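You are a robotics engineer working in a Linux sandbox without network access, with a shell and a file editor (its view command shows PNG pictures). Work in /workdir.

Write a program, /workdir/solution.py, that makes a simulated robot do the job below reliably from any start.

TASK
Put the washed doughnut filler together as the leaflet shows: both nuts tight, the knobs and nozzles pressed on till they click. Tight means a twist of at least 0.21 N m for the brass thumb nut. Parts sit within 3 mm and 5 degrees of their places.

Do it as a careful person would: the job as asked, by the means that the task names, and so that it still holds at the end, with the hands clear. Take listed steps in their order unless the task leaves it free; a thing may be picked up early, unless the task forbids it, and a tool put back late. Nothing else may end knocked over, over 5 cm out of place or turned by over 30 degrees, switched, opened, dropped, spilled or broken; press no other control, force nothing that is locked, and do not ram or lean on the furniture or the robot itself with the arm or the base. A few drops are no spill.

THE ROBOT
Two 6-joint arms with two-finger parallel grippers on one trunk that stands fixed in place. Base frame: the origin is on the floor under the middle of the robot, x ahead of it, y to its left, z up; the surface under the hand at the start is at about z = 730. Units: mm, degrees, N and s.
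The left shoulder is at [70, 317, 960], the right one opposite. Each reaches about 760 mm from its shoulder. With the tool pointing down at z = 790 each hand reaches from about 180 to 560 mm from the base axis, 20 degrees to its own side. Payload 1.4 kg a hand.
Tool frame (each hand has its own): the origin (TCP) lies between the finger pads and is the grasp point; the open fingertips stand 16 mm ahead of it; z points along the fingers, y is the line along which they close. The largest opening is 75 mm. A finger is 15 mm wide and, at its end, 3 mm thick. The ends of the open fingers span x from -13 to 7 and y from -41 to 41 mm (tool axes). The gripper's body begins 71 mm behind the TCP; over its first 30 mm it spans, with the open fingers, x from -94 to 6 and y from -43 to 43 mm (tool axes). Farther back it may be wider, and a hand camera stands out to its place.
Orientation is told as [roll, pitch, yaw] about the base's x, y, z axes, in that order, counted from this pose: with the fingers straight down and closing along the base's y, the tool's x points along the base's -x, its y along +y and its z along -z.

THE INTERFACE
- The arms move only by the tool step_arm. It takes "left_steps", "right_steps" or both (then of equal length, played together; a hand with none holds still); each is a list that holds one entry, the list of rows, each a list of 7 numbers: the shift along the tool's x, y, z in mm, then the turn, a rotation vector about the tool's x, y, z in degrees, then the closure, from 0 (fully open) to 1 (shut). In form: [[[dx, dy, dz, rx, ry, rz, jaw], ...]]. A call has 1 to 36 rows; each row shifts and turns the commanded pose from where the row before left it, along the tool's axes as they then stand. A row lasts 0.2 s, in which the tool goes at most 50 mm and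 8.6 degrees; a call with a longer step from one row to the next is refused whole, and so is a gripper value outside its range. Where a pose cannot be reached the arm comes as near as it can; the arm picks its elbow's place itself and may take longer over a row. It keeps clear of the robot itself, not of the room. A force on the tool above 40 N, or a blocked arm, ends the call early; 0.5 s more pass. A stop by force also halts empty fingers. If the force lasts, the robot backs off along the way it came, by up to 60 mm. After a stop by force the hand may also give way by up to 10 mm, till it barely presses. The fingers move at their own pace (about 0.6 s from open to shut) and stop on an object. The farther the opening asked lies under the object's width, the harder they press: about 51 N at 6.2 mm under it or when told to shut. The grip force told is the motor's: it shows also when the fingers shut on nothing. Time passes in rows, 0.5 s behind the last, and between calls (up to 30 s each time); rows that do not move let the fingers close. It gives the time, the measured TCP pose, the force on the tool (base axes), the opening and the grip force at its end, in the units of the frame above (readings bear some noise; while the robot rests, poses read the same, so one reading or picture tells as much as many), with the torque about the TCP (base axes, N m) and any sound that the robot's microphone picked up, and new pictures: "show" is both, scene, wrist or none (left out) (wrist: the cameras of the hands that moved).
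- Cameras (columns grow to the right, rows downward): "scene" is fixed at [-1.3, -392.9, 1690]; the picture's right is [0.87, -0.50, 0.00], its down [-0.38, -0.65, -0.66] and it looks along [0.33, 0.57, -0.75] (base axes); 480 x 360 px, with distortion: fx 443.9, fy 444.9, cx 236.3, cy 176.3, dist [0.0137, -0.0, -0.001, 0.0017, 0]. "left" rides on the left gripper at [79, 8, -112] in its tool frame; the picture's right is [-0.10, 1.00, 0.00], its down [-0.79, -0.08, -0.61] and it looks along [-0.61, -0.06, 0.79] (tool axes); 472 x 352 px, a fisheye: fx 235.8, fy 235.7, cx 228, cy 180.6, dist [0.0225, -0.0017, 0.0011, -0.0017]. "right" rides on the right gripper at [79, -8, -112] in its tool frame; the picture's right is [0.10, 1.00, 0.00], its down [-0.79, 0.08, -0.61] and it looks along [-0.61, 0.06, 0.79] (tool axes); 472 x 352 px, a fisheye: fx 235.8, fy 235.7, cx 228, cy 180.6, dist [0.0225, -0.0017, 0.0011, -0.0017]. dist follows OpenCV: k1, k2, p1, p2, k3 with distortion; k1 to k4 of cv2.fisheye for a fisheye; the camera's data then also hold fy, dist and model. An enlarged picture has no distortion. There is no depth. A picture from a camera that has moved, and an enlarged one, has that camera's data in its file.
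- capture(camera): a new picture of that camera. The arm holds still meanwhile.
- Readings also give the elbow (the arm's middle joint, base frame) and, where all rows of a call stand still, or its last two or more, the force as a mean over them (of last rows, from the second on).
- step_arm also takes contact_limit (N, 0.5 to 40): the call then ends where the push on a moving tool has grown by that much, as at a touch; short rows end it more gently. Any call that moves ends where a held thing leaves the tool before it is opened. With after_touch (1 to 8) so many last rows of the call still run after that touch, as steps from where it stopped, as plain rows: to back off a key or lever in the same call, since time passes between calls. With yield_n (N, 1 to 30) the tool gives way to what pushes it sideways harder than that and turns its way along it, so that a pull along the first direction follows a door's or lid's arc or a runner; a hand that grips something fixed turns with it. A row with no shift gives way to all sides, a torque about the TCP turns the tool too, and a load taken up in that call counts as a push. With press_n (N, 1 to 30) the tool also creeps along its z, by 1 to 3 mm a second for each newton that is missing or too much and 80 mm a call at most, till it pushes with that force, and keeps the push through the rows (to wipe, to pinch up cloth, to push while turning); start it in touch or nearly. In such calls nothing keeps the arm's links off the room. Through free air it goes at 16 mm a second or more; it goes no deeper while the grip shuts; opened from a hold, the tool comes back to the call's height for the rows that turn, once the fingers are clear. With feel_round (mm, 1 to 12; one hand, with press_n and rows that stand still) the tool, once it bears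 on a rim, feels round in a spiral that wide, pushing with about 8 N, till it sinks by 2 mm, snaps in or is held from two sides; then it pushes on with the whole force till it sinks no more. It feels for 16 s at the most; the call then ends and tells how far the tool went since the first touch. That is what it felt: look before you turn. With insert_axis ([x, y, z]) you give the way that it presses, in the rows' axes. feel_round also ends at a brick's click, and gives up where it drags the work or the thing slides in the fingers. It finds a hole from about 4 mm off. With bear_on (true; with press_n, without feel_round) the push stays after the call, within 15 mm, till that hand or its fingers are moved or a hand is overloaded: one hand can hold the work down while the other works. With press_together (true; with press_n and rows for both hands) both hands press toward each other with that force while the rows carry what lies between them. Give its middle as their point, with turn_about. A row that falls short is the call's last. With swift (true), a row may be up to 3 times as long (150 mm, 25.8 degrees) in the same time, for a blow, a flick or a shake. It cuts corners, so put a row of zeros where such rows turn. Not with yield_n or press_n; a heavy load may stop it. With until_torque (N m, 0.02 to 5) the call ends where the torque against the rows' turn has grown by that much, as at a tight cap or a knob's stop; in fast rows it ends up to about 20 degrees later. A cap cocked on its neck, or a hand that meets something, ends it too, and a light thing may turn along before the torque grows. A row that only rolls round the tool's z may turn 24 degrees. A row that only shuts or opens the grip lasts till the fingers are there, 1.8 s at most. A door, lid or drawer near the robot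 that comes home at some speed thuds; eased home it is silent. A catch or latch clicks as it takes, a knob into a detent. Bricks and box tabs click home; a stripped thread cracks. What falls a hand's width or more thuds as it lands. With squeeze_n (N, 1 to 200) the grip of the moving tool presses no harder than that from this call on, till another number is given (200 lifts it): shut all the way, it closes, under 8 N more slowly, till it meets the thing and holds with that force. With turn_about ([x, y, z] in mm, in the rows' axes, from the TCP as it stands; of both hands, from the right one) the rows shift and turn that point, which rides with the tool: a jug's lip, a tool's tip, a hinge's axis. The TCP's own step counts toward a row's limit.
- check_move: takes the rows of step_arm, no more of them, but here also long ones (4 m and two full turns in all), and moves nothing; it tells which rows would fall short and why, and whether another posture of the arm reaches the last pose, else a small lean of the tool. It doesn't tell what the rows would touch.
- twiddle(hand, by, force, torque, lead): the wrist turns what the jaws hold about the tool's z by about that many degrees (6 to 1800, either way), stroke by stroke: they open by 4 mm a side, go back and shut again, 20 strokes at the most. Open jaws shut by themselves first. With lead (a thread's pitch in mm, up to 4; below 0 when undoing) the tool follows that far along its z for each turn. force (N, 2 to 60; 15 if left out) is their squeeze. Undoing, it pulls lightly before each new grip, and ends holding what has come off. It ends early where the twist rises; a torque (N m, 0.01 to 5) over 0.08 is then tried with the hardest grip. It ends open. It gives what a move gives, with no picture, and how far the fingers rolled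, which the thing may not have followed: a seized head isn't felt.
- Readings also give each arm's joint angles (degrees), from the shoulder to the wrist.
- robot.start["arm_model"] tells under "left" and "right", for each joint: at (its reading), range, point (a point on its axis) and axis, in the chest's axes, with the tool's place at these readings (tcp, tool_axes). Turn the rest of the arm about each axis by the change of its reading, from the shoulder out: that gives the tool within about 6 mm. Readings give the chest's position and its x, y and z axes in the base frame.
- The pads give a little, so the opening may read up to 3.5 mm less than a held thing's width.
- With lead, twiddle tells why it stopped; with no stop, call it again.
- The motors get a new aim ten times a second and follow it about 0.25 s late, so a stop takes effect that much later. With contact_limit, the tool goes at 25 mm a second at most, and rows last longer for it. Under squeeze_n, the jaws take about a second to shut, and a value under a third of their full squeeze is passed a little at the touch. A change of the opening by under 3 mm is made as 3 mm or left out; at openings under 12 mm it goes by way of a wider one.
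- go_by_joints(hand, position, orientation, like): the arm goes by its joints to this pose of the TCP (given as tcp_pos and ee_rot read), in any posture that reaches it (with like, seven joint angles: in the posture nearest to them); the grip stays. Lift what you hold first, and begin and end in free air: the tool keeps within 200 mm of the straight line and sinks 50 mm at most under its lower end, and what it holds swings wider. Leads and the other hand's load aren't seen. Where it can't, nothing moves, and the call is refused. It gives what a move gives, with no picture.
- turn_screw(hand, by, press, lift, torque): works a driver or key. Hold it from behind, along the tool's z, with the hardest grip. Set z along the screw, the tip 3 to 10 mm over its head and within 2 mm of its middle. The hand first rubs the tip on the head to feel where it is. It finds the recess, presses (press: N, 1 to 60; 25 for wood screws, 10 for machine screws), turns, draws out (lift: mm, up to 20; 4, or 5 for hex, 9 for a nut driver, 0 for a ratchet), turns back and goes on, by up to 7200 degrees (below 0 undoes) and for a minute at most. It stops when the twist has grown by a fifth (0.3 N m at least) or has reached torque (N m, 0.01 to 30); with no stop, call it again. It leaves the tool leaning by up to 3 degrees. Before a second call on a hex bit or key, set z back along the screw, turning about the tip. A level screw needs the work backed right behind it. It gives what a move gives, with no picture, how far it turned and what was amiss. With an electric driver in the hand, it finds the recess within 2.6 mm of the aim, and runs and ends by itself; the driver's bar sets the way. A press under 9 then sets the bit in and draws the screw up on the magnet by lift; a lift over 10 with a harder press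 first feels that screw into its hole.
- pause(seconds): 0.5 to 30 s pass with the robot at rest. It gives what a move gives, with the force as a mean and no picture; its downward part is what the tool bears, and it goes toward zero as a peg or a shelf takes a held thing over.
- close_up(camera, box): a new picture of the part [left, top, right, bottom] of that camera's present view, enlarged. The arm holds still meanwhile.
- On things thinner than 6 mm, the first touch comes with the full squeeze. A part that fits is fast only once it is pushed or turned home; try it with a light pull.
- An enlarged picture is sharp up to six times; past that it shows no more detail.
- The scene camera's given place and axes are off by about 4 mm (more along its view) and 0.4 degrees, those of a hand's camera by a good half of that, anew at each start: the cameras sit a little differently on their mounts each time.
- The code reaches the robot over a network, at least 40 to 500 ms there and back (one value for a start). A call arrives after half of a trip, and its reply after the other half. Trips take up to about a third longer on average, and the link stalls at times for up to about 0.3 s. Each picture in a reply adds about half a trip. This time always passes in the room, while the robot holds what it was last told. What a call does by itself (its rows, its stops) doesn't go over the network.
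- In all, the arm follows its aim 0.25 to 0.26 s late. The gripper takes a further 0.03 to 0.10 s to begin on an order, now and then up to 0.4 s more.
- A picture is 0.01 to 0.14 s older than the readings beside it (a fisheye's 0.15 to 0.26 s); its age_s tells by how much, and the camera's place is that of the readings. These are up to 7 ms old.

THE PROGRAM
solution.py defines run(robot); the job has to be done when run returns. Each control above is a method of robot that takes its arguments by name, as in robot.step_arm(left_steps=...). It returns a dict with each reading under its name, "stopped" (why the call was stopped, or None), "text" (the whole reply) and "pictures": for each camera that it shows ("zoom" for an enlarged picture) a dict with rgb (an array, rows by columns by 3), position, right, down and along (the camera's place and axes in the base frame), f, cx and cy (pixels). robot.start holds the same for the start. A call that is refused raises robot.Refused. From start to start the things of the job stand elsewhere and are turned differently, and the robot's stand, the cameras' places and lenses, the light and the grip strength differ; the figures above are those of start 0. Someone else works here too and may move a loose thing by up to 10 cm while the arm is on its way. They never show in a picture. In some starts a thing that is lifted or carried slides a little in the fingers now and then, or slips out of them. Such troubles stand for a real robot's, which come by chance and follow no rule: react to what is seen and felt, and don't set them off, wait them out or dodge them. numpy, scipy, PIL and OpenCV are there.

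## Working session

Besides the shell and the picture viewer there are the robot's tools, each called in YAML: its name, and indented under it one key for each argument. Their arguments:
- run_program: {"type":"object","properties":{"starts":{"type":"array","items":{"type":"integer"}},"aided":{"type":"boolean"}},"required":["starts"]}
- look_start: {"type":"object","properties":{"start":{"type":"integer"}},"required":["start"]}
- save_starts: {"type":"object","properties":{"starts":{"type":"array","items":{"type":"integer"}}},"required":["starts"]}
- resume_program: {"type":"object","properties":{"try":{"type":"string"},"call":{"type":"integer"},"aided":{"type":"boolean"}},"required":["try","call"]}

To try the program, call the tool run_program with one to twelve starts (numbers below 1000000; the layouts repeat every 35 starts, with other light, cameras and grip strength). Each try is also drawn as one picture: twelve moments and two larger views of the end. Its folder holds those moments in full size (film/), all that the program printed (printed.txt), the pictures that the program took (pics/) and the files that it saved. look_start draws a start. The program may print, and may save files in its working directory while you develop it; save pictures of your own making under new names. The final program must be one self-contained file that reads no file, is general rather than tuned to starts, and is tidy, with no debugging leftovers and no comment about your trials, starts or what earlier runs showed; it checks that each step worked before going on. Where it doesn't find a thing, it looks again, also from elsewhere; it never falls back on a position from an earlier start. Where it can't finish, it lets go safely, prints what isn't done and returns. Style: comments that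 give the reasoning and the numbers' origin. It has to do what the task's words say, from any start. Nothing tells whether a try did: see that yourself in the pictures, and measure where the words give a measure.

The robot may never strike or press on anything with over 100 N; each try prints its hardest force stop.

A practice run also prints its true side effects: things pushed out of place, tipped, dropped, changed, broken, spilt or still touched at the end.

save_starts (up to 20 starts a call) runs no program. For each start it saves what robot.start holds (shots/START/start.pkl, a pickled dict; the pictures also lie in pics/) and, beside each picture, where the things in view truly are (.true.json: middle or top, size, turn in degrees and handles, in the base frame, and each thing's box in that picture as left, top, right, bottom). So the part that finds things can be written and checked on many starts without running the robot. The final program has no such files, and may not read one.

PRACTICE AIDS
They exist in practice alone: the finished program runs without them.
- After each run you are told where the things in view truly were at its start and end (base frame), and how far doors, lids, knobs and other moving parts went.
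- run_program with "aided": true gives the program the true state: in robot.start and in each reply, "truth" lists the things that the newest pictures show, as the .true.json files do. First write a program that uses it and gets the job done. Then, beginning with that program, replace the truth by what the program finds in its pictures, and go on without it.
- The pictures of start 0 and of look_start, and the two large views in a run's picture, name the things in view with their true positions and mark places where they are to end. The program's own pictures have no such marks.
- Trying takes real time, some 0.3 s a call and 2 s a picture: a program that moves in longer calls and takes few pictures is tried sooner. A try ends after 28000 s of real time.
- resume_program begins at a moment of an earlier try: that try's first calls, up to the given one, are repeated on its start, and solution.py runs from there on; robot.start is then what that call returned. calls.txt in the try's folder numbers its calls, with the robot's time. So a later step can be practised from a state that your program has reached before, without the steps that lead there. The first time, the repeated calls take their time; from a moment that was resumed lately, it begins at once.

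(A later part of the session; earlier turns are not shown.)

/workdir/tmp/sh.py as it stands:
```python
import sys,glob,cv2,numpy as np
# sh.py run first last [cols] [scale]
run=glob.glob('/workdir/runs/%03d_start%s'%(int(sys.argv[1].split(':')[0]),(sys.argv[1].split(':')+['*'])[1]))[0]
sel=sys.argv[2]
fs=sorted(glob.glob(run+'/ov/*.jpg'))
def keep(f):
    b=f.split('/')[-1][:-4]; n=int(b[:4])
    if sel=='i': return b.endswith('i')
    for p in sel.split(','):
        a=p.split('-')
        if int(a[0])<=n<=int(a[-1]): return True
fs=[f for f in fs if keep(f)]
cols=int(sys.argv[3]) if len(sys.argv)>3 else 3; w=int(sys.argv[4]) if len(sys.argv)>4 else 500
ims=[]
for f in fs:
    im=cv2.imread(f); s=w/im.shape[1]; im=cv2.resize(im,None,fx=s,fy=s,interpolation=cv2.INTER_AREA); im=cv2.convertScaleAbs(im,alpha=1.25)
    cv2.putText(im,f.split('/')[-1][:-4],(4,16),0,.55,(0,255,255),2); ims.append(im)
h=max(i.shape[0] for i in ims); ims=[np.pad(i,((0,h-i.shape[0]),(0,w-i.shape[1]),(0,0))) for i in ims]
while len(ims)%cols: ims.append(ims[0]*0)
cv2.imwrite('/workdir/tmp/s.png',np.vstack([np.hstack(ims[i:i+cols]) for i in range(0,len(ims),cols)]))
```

```bash
cd /workdir && for s in 23 24 25 26 27 28 29 32 35; do echo "== $s: "$(awk '/STEP 21/{f=1} f' runs/049_start$s/dev.log | grep -E '^ *[0-9]+ +[0-9]+ +[0-9]+ +[0-9]+ (on|half on|placed|MISHAP|thrust)' | awk '{$1="";$2="";$3="";$4="";print}' | sed -e 's/\[ */[/' -e 's/ *\]/]/' -e 's/(.*)//' -e 's/  */ /g' | tr '\n' ';' | sed 's/placed/\n   placed/g'); done | cut -c1-700
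```

```text
== 23:  on [-2.06 0.8 4.69] 3.89; half on [-0.88 -0.3 5.6] 1.06; thrust 13 1 ; placed [1.63 -0.78 1.64] 0.05; on [0.83 -0.85 4.36] 0.30; half on [-0.48 0.18 5.45] 0.35; thrust 13 1 ; placed [-0.09 0.11 0.9] 0.86; on [-0.14 -1.01 5.98] 0.77; half on [-0.12 -0.65 6.52] 0.43; thrust 13 1 ; placed [0.99 -0.22 0.63] 0.25;
== 24:  on [1.8 0.65 5.99] 0.68; half on [0.44 -0.05 5.77] 0.73; thrust 13 1 ; placed [-1.16 1.01 0.19] 0.43; on [1.73 -0.45 6.28] 0.98; half on [0.4 0.2 5.92] 1.08; thrust 13 1 ; placed [0.11 0.49 0.87] 1.24; MISHAP the nozzle is not where it was; on [1.78 1.32 5.94] 0.98; half on [0.35 -0.08 6.16] 0.92; thrust 13 1 ; placed [0.77 -0.29 0.44] 1.12;
== 25:  on [-0.06 -0.01 3.2] 0.14; half on [0.33 -0.06 6.01] 0.72; thrust 13 1 ; placed [1.19 -0.06 0.25] 0.78; on [0.59 0.96 7.04] 3.43; MISHAP the nozzle sticks on its way in; on [0.3 1. 5.98] 3.44; half on [0.09 0.09 6.27] 0.25; thrust 13 1 ; placed [0.82 -0.26 0.59] 1.60; on [0.17 -0.62 3.81] 0.27; half on [0.28 -0.17 6.28] 0.79; thrust 13 1 ; placed [0.93 -0.36 0.21] 1.99;
== 26:  MISHAP the fingers missed the nozzle; on [0.35 0.56 6.45] 4.20; half on [-0.08 -0.38 5.85] 0.81; thrust 13 1 ; placed [1.85 -1.06 1.52] 1.03; on [1.32 -0.67 6.92] 3.05; half on [-0.52 -0.43 5.64] 0.69; thrust 13 1 ; placed [-1.24 0.83 -0.] 0.16; on [-1.58 1.15 4.6] 4.60; half on [-0.65 -0.18 6.22] 0.59; thrust 13 1 ; placed [1.73 -0.91 1.5] 1.22;
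== 27:  on [0.51 0.05 5.75] 1.99; half on [-0.03 -0.17 6.43] 0.16; thrust 13 1 ; placed [-1.03 0.84 0.27] 0.38; on [1.12 -0.88 5.98] 1.09; half on [-0.43 0.12 6.47] 0.30; thrust 13 1 ; placed [-1.1 1.03 0.4] 0.39; on [0.47 -0.07 5.81] 2.52; half on [-0.05 -0.64 6.68] 0.17; thrust 13 1 ; placed [1.66 0.15 0.97] 1.11;
== 28:  on [2.28 0.99 6.74] 0.86; half on [-0.53 -0.04 5.51] 0.23; thrust 13 1 ; placed [0.27 0.27 0.34] 0.22; on [2.29 -0.98 6.35] 1.15; half on [0.32 -0.28 5.98] 1.12; thrust 13 1 ; placed [-0.94 1.09 -0.04] 0.12; on [4.84 1.17 6.55] 2.98; half on [-1.11 -0.34 5.18] 0.36; thrust 13 1 ; placed [1.3 0.83 0.94] 1.71;
== 29:  on [0.82 1.52 4.62] 0.41; half on [-0.69 0.22 5.3] 0.49; thrust 13 1 ; placed [0.51 -0.02 0.85] 0.23; MISHAP the arm did not get where it was sent; MISHAP the arm did not get where it was sent; on [0.65 -0.31 3.22] 0.30; half on [0.06 0.39 5.14] 0.26; thrust 13 1 ; placed [1.6 -0.14 1.22] 0.98; on [0.3 -0.21 6.18] 0.70; half on [-0.08 -0.7 7.16] 0.49; thrust 13 1 ; placed [0.36 -0.82 1.03] 1.33;
== 32:  on [-0.91 0.86 4.89] 4.15; half on [0.12 -0.3 6.25] 0.91; thrust 13 1 ; placed [0.42 -0.07 0.59] 0.25; on [0.47 0.75 5.98] 3.78; half on [-0. 0.28 5.74] 0.13; thrust 13 1 ; placed [1. -0.08 1.] 0.48; MISHAP the nozzle slipped out of the fingers; on [0.64 1.73 5.4] 0.23; half on [0.09 -0.01 8.51] 0.47; thrust 13 1 ; placed [1.58 0.18 0.87] 1.34;
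== 35:  on [0.55 0.36 5.93] 3.46; half on [-0.21 -0.11 5.63] 0.15; thrust 13 1 ; placed [1.98 0.46 1.13] 0.51; on [1.63 -0.87 7.43] 1.34; MISHAP the nozzle sticks on its way in; MISHAP a pose is out of reach; MISHAP a pose is out of reach; MISHAP a pose is out of reach; MISHAP a pose is out of reach; MISHAP a pose is out of reach; MISHAP a pose is out of reach; MISHAP a pose is out of reach;
```

```bash
cd /workdir && W=170 ./lg 049 28 0 1400 | grep -E 'STEP|push|room|MISHAP|scan|inspect' | head -70; W=170 ./lg 049 29 715 770 | grep -v -e twist | head -30
```

```text
11 scan 709 12 0.02 0.01
39 inspect ball [0.21] (569,636,739|z 0,0,1.00)
43 inspect ball [0.21] (341,268,739|z 0,0,1.00)
47 inspect ball [0.14] (579,573,739|z 0,0,1.00)
51 inspect nut [0.18 0.13 0.19 0.19 0.23 0.23 0 0.10 0.23 0.23 0 0.09 0.15 0 0] (598,51,749|z -0.01,0.01,-1.00)
62 inspect nut [0.17 0.17 0.18 0.17 0.18 0.08 0.19 0.19 0.16] (225,52,740|z 0.07,-0.04,1.00)
70 inspect barrel [0.04 0.05 0.02 0.04 0.20 0.24 0.18 0.17 0.12] (221,626,759|z 0.01,0.01,-1.00)
80 inspect barrel [0.23 0.12 0.26 0.29] (587,301,759|z 0,0.01,-1.00)
91 inspect barrel [0.22 0.22 0.08 0 0.23 0.22 0.20 0.22 0.25] (323,652,757|z -0.01,0,1.00)
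95 scan 688 0 0.01 0.01
99 inspect ball [0.16] (580,574,738|z 0,0,1.00)
99 STEP 0 put on a ball
99 scan 90 4 0 0
111 inspect ball [0.12] (579,574,739|z 0,0,1.00)
111 scan 688 12 0.01 0.01
139 inspect ball [0.14] (579,573,739|z 0,0,1.00)
158 STEP 1 put on a ball
158 scan 90 4 0 0
170 inspect ball [0.11] (579,574,739|z 0,0,1.00)
170 scan 689 11 0.01 0.01
196 inspect ball [0.16] (580,574,739|z 0,0,1.00)
221 STEP 2 put on a ball
221 scan 92 4 0 0
233 inspect ball [0.17] (580,574,739|z 0,0,1.00)
259 STEP 3 put on a barrel
271 MISHAP the barrel slipped out of the fingers
271 scan 61 3 0 0
281 inspect barrel [0.15 0.16 0.20 0.18 0.19 0.19 0.18] (211,538,760|z 0.01,0,1.00)
318 STEP 4 put on a barrel
345 STEP 5 put on a barrel
345 room []
345 push fingertips inf 130 []
345 push piston 5.27 30 [[-0.5 0.87 0. ]]
355 push piston 5.26 30 [[-0.5 0.87 0. ]]
360 scan 75 5 0.07 0.07
373 inspect barrel [0.37 0.35 0.09 0.07] (578,324,759|z 0.01,-0.01,1.00)
429 STEP 6 put on a plate
499 STEP 7 put on a nut
523 MISHAP the nut is not where it was
523 scan 69 5 0 0
536 inspect nut [0.17 0.15 0.05 0.05 0.16 0.10 0.14 0.10 0.47 0.47 0.47] (454,430,742|z 0.23,-0.70,0.68)
574 STEP 8 put on a nut
574 room []
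574 push fingertips inf 130 []
574 push piston 5.45 105 [[1. 0. 0.]]
583 push piston 5.16 105 [[1. 0. 0.]]
589 scan 73 4 0 0
600 inspect nut [0.24 0.20 0.24 0.24 0.17 0.14 0.43 0.43 0.43] (481,429,741|z 0.32,-0.55,0.77)
603 push piston 4.00 80 [[1. 0. 0.]]
608 scan 75 4 0.03 0
619 inspect nut [0 0.21 0.14 0.28] (508,430,736|z -0.05,-0.23,0.97)
622 scan 713 12 0.01 0.01
649 inspect nut [0.16 0.13 0.14 0.14 0.13 0.08 0.19 0.12 0.06 0.04 0.44 0.44 0] (508,430,740|z 0.31,-0.54,0.78)
652 push piston 4.14 55 [[1. 0. 0.]]
657 scan 76 4 0 0
668 inspect nut [0 0.15 0.16 0.10 0.16 0.07 0.35 0 0.07 0.05 0.20 0.10] (533,431,738|z 0.25,-0.55,0.80)
671 push piston 4.00 30 [[1. 0. 0.]]
676 scan 81 4 0 0
687 inspect nut [0.33 0.10 0.03 0.26] (559,433,739|z 0.22,-0.51,0.83)
707 room [[1 piston(519,475,795|z 0,0,1.00)]]
760 STEP 9 run a nut down
821 STEP 10 run a nut down
883 STEP 11 tighten a nut
919 STEP 12 tighten a nut
951 STEP 13 tighten a nut
963 STEP 14 put on a piston
1000 STEP 15 put on a piston
1035 STEP 16 put on a piston
1073 STEP 17 put on a bar
1106 STEP 18 put on a knob
715 slide 2 [ 0.41 1.3 10.07] 1.22 [-3.90 0.50 2.60]
716 slide 6 [0.56 1.51 4.63] 0.33 [-6.30 0.30 0.40]
717 slide 6 [0.56 1.51 4.63] 0.33 [-6.40 -1.10 0.70]
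718 refit nozzle(295,275,781|z -1.00,0,-0.01) [0.47 0.47 0.40 0.32 0.44 -0.47]
718 on [0.82 1.52 4.62] 0.41
723 refit nozzle(294,274,779|z -1.00,0,-0.01) [0.47 0.47 0.45 0.45 0.27 -0.51]
723 half on [-0.69 0.22 5.3 ] 0.49
723 prod [0.25 0.12] (254,279,785|z 0.16,0,-0.99)
728 touch [ 1.58 -0.1 0.16]
729 call step_arm heard: snap F=[-4, 2, 0.0] T=[-0.05, -0.04, -0.04] w=0.0
729 thrust 13 1 (261,278,787|z 0.18,-0.01,-0.98)
734 refit nozzle(299,274,781|z -1.00,0,0) [0.43 0.43 0.44 0.38 0.32 -0.45 -0.42]
734 placed [ 0.51 -0.02 0.85] 0.23
734 STEP 22 put on a nozzle
734 room []
734 push fingertips 8.93 55 [[ 0.71 -0.71 0. ]]
742 MISHAP the arm did not get where it was sent
742 room []
742 push fingertips 9.83 80 [[ 0.71 -0.71 0. ]]
750 MISHAP the arm did not get where it was sent
750 plan left True 14.71 nozzle(279,57,751|z -1.00,0.03,0.01) (11,0,-21|z -1.00,0,0.04) (416,107,750|z -1.00,0.03,0)
754 refit nozzle(278,56,750|z -1.00,0.03,0.01) [0.50 0.50 0.37 0.32 0.33 -0.48]
754 pick nozzle(278,56,750|z -1.00,0.03,0.01) (300,55,762|z -0.06,0,-1.00) [-0.24 -1.09 -0.52 0.02 0.41 0.27] 3.54
757 gripped 20.90 22
761 refit nozzle(416,106,770|z -1.00,0.03,0.06) [0.55 0.55 0.44 0.58 0.46 -0.58]
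763 refit nozzle(415,107,756|z -1.00,0.03,0) [0.56 0.56 0.51 0.50 0.36 -0.56]
763 inhand [ 0.25 0.19 -2.71 -0.01 3.17 0.09] 2.37
```

```bash
cd /workdir && python tmp/sh.py 049:28 39,47,111,62,70,281 3 420; grep -E 'look|refit' runs/049_start28/dev.log | head -30 | awk '{print $5,$6,$7,$8,$9,$10}' | tr '\n' ';'
```

```text
look l f235 0.42 of 1993;look l f235 0.38 of 1417;look s f725 0.53 of 1100;look s f1481 0.36 of 387;look l f235 0.48 of 479;look l f235 0.37 of 874;look l f235 0.53 of 906;look l f235 0.35 of 424;look l f235 0.36 of 1224;look l f235 0.43 of 254;look l f235 0.60 of 632;look l f235 0.55 of 909;look l f235 0.57 of 729;look l f235 0.45 of 742;look l f235 0.51 of 412;look l f235 0.54 of 317;look l f235 0.55 of 310;look s f2843 0.34 of 268;look l f235 0.41 of 568;look s f2839 0.23 of 208;look l f235 0.69 of 451;look s f2843 0.35 of 322;look l f235 0.36 of 634;look s f2839 0.63 of 97;look l f235 0.34 of 470;look l f1024 0.43 of 84;look s f2839 0.68 of 96;refit nut(597.5,52.2,748.7|z -0.00,0.00,-1.00|x 1.00,0.00,-0.00) [0.24 0.24;look l f235 0.35 of 470;look l f1020 0.38 of 82;
```

View /workdir/tmp/s.png

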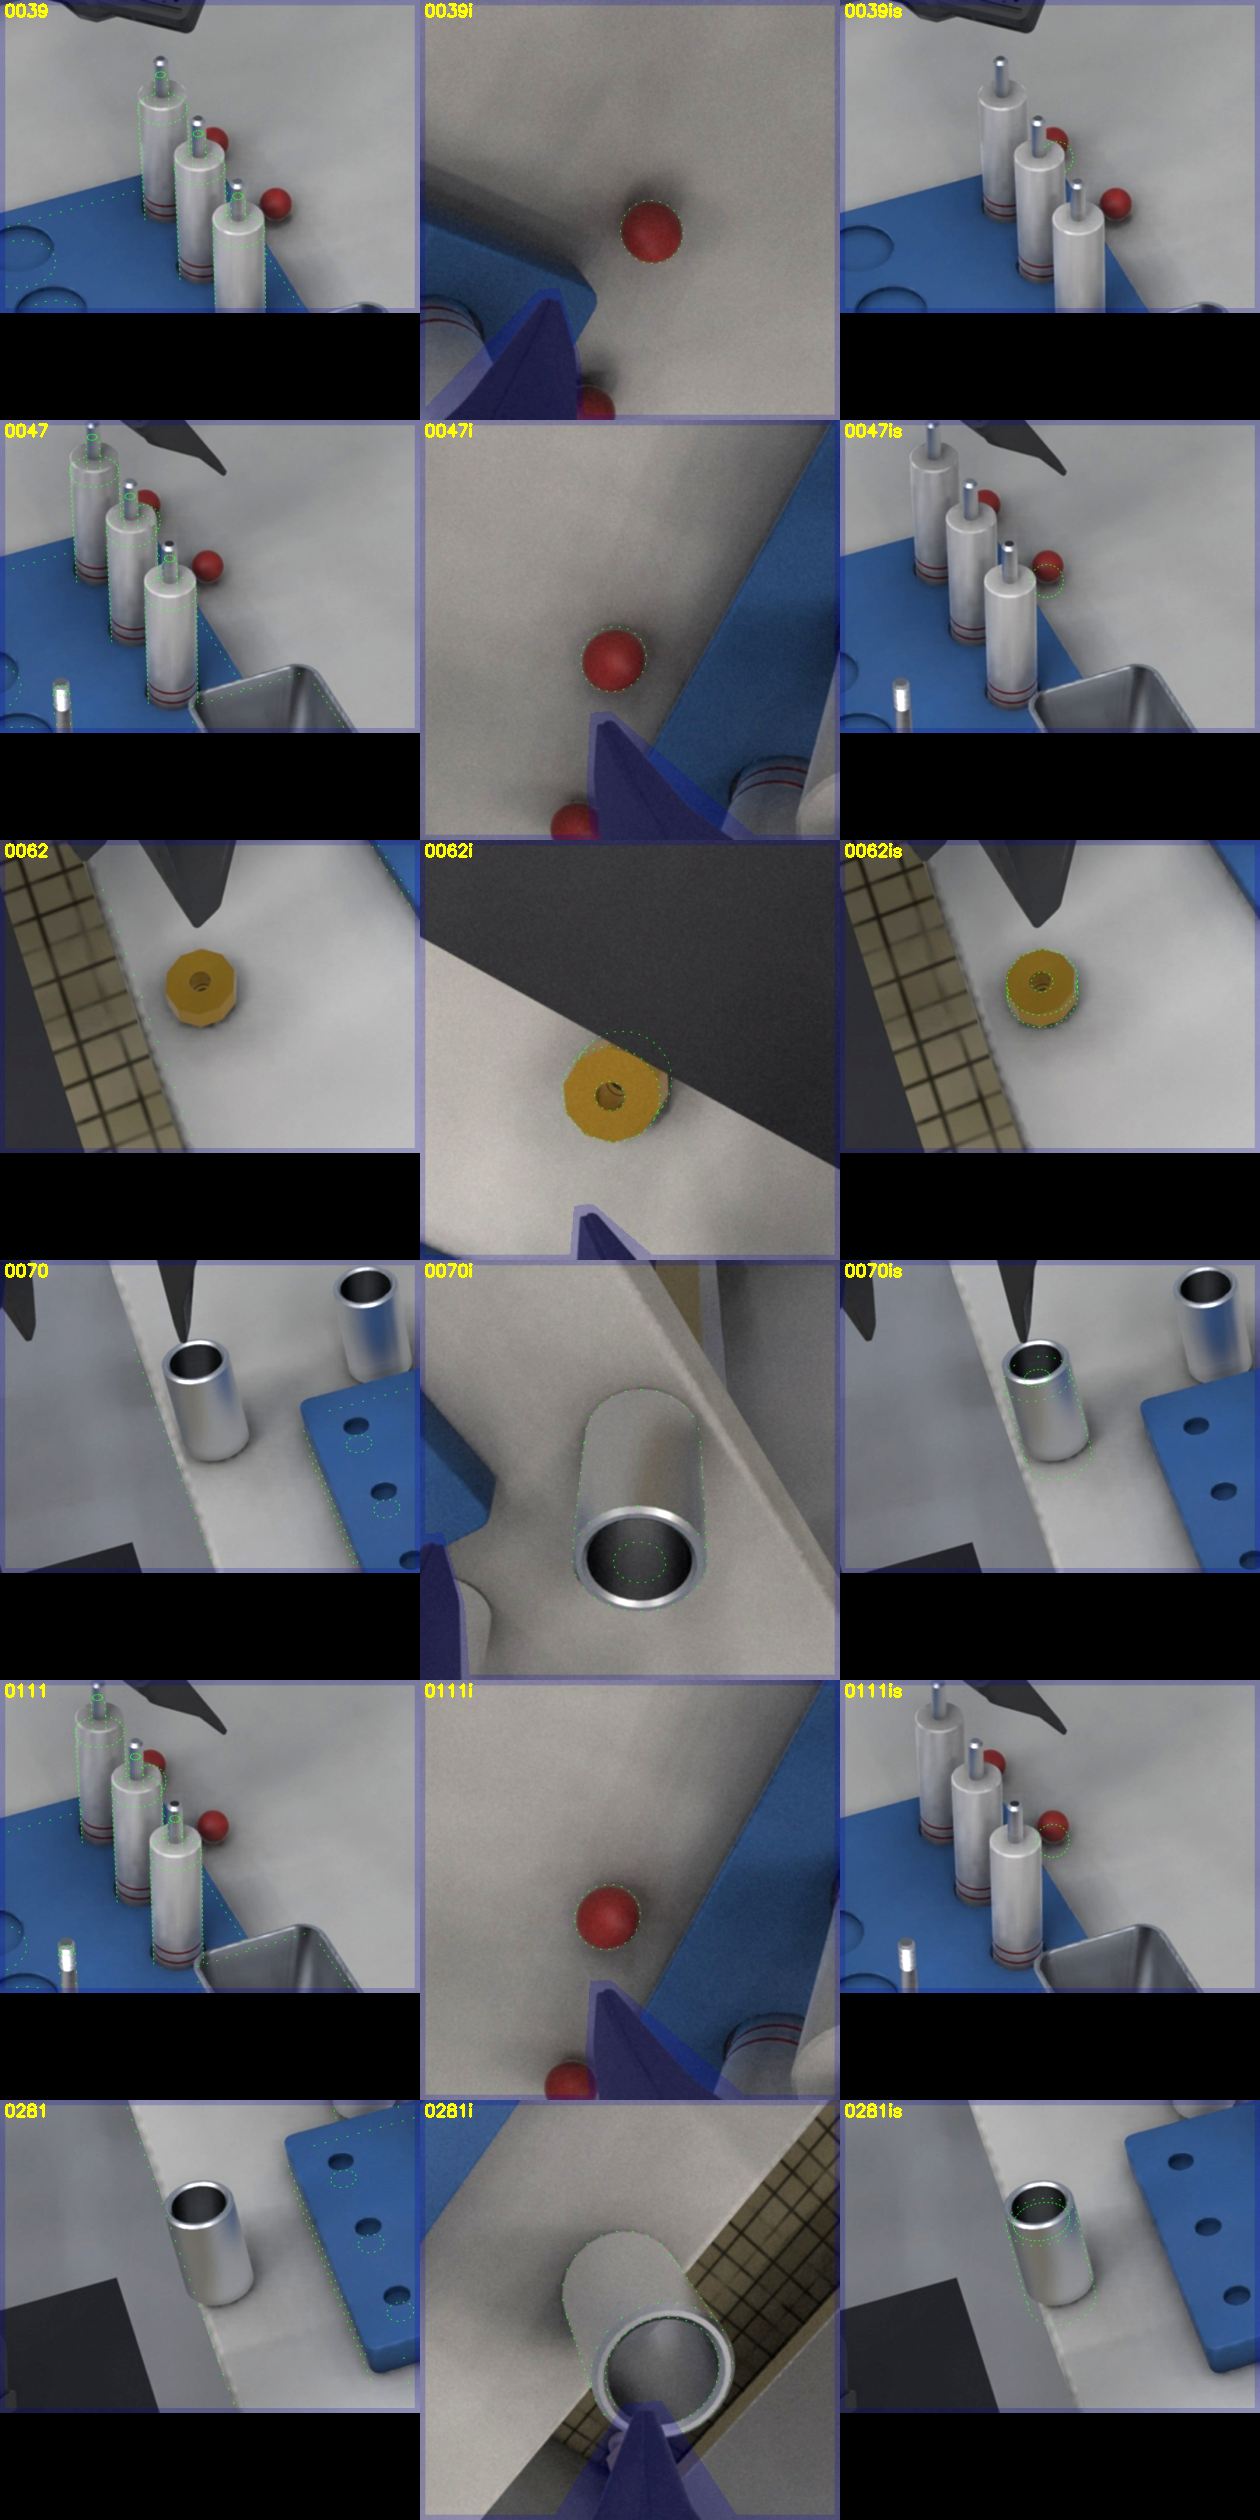

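```bash
cd /workdir && sed -n 1,16p runs/049_start28/dev.log | cut -c1-150; ls runs/049_start28/ov | head -6 | tr '\n' ' '; python tmp/sh.py 049:28 10-11 2 760; for s in 23 24 25 26 27 28 29 30 31 32 35 77; do echo -n "$s: "; grep ' look s ' runs/049_start$s/dev.log | awk '{if($10>40){n++; s+=$8; if($8<0.25)b++}} END{printf "n %d mean %.2f bad %d\n",n,s/(n+1e-9),b}'; done
```

```text
   2    2   1    2 travel 0 228.65 228.65
   3    5   1    4 travel 1 300.59 342.56
   5    8   1    7 fixture (431.0,276.1,730.0|z 0.00,-0.00,1.00|x 1.00,0.03,-0.00) 0.42 242.35 587.00
   5    8   1    7 fixture (415.1,285.3,730.0|z 0.00,-0.00,1.00|x 0.99,0.12,-0.00) 0.37 117.86 574.00
   5    8   1    7 fixture (424.3,301.4,730.0|z -0.00,0.00,1.00|x 1.00,0.00,0.00) 0.35 169.37 581.00
   5    8   2    8 fixture (353.3,527.3,730.0|z 0.00,-0.00,1.00|x 1.00,0.04,-0.00) 0.42 398.10 661.00
   5    8   2    8 fixture (353.7,527.4,730.0|z 0.00,-0.00,1.00|x 1.00,0.03,-0.00) 0.27 384.66 661.00
   5    8   2    8 fixture (355.5,471.5,730.0|z 0.00,-0.00,1.00|x 1.00,0.03,-0.00) 0.26 248.36 657.00
   5    8   2    8 fixture (492.6,-12.7,730.0|z 0.00,-0.00,1.00|x 0.99,0.17,-0.00) 0.22 123.41 321.00
   5    8   3    9 fixture (503.6,-7.4,730.0|z 0.00,-0.00,1.00|x 0.96,0.30,-0.00) 0.20 87.66 317.00
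   5    8   3    9 fixture (517.8,16.0,730.0|z 0.00,-0.00,1.00|x 0.90,0.43,-0.00) 0.20 64.44 390.00
   5    8   3    9 travel 1 195.70 253.88
   7   14   3   14   look l f235 0.42 of 1993
   7   14   3   14 travel 1 203.21 218.89
   9   17   4   17   look l f235 0.38 of 1417
   9   17   5   18 fixture (666.9,203.5,730.0|z 0.00,-0.00,1.00|x 1.00,0.07,-0.00) 0.44 79.12 242.00
0007.jpg 0009.jpg 0010.jpg 0011.jpg 0013.jpg 0015.jpg 23: n 65 mean 0.49 bad 0
24: n 90 mean 0.52 bad 0
25: n 76 mean 0.51 bad 0
26: n 84 mean 0.48 bad 1
27: n 72 mean 0.52 bad 0
28: n 98 mean 0.23 bad 69
29: n 21 mean 0.46 bad 0
30: n 28 mean 0.31 bad 12
31: n 17 mean 0.44 bad 1
32: n 74 mean 0.48 bad 0
35: n 72 mean 0.53 bad 0
77: n 59 mean 0.45 bad 4
```

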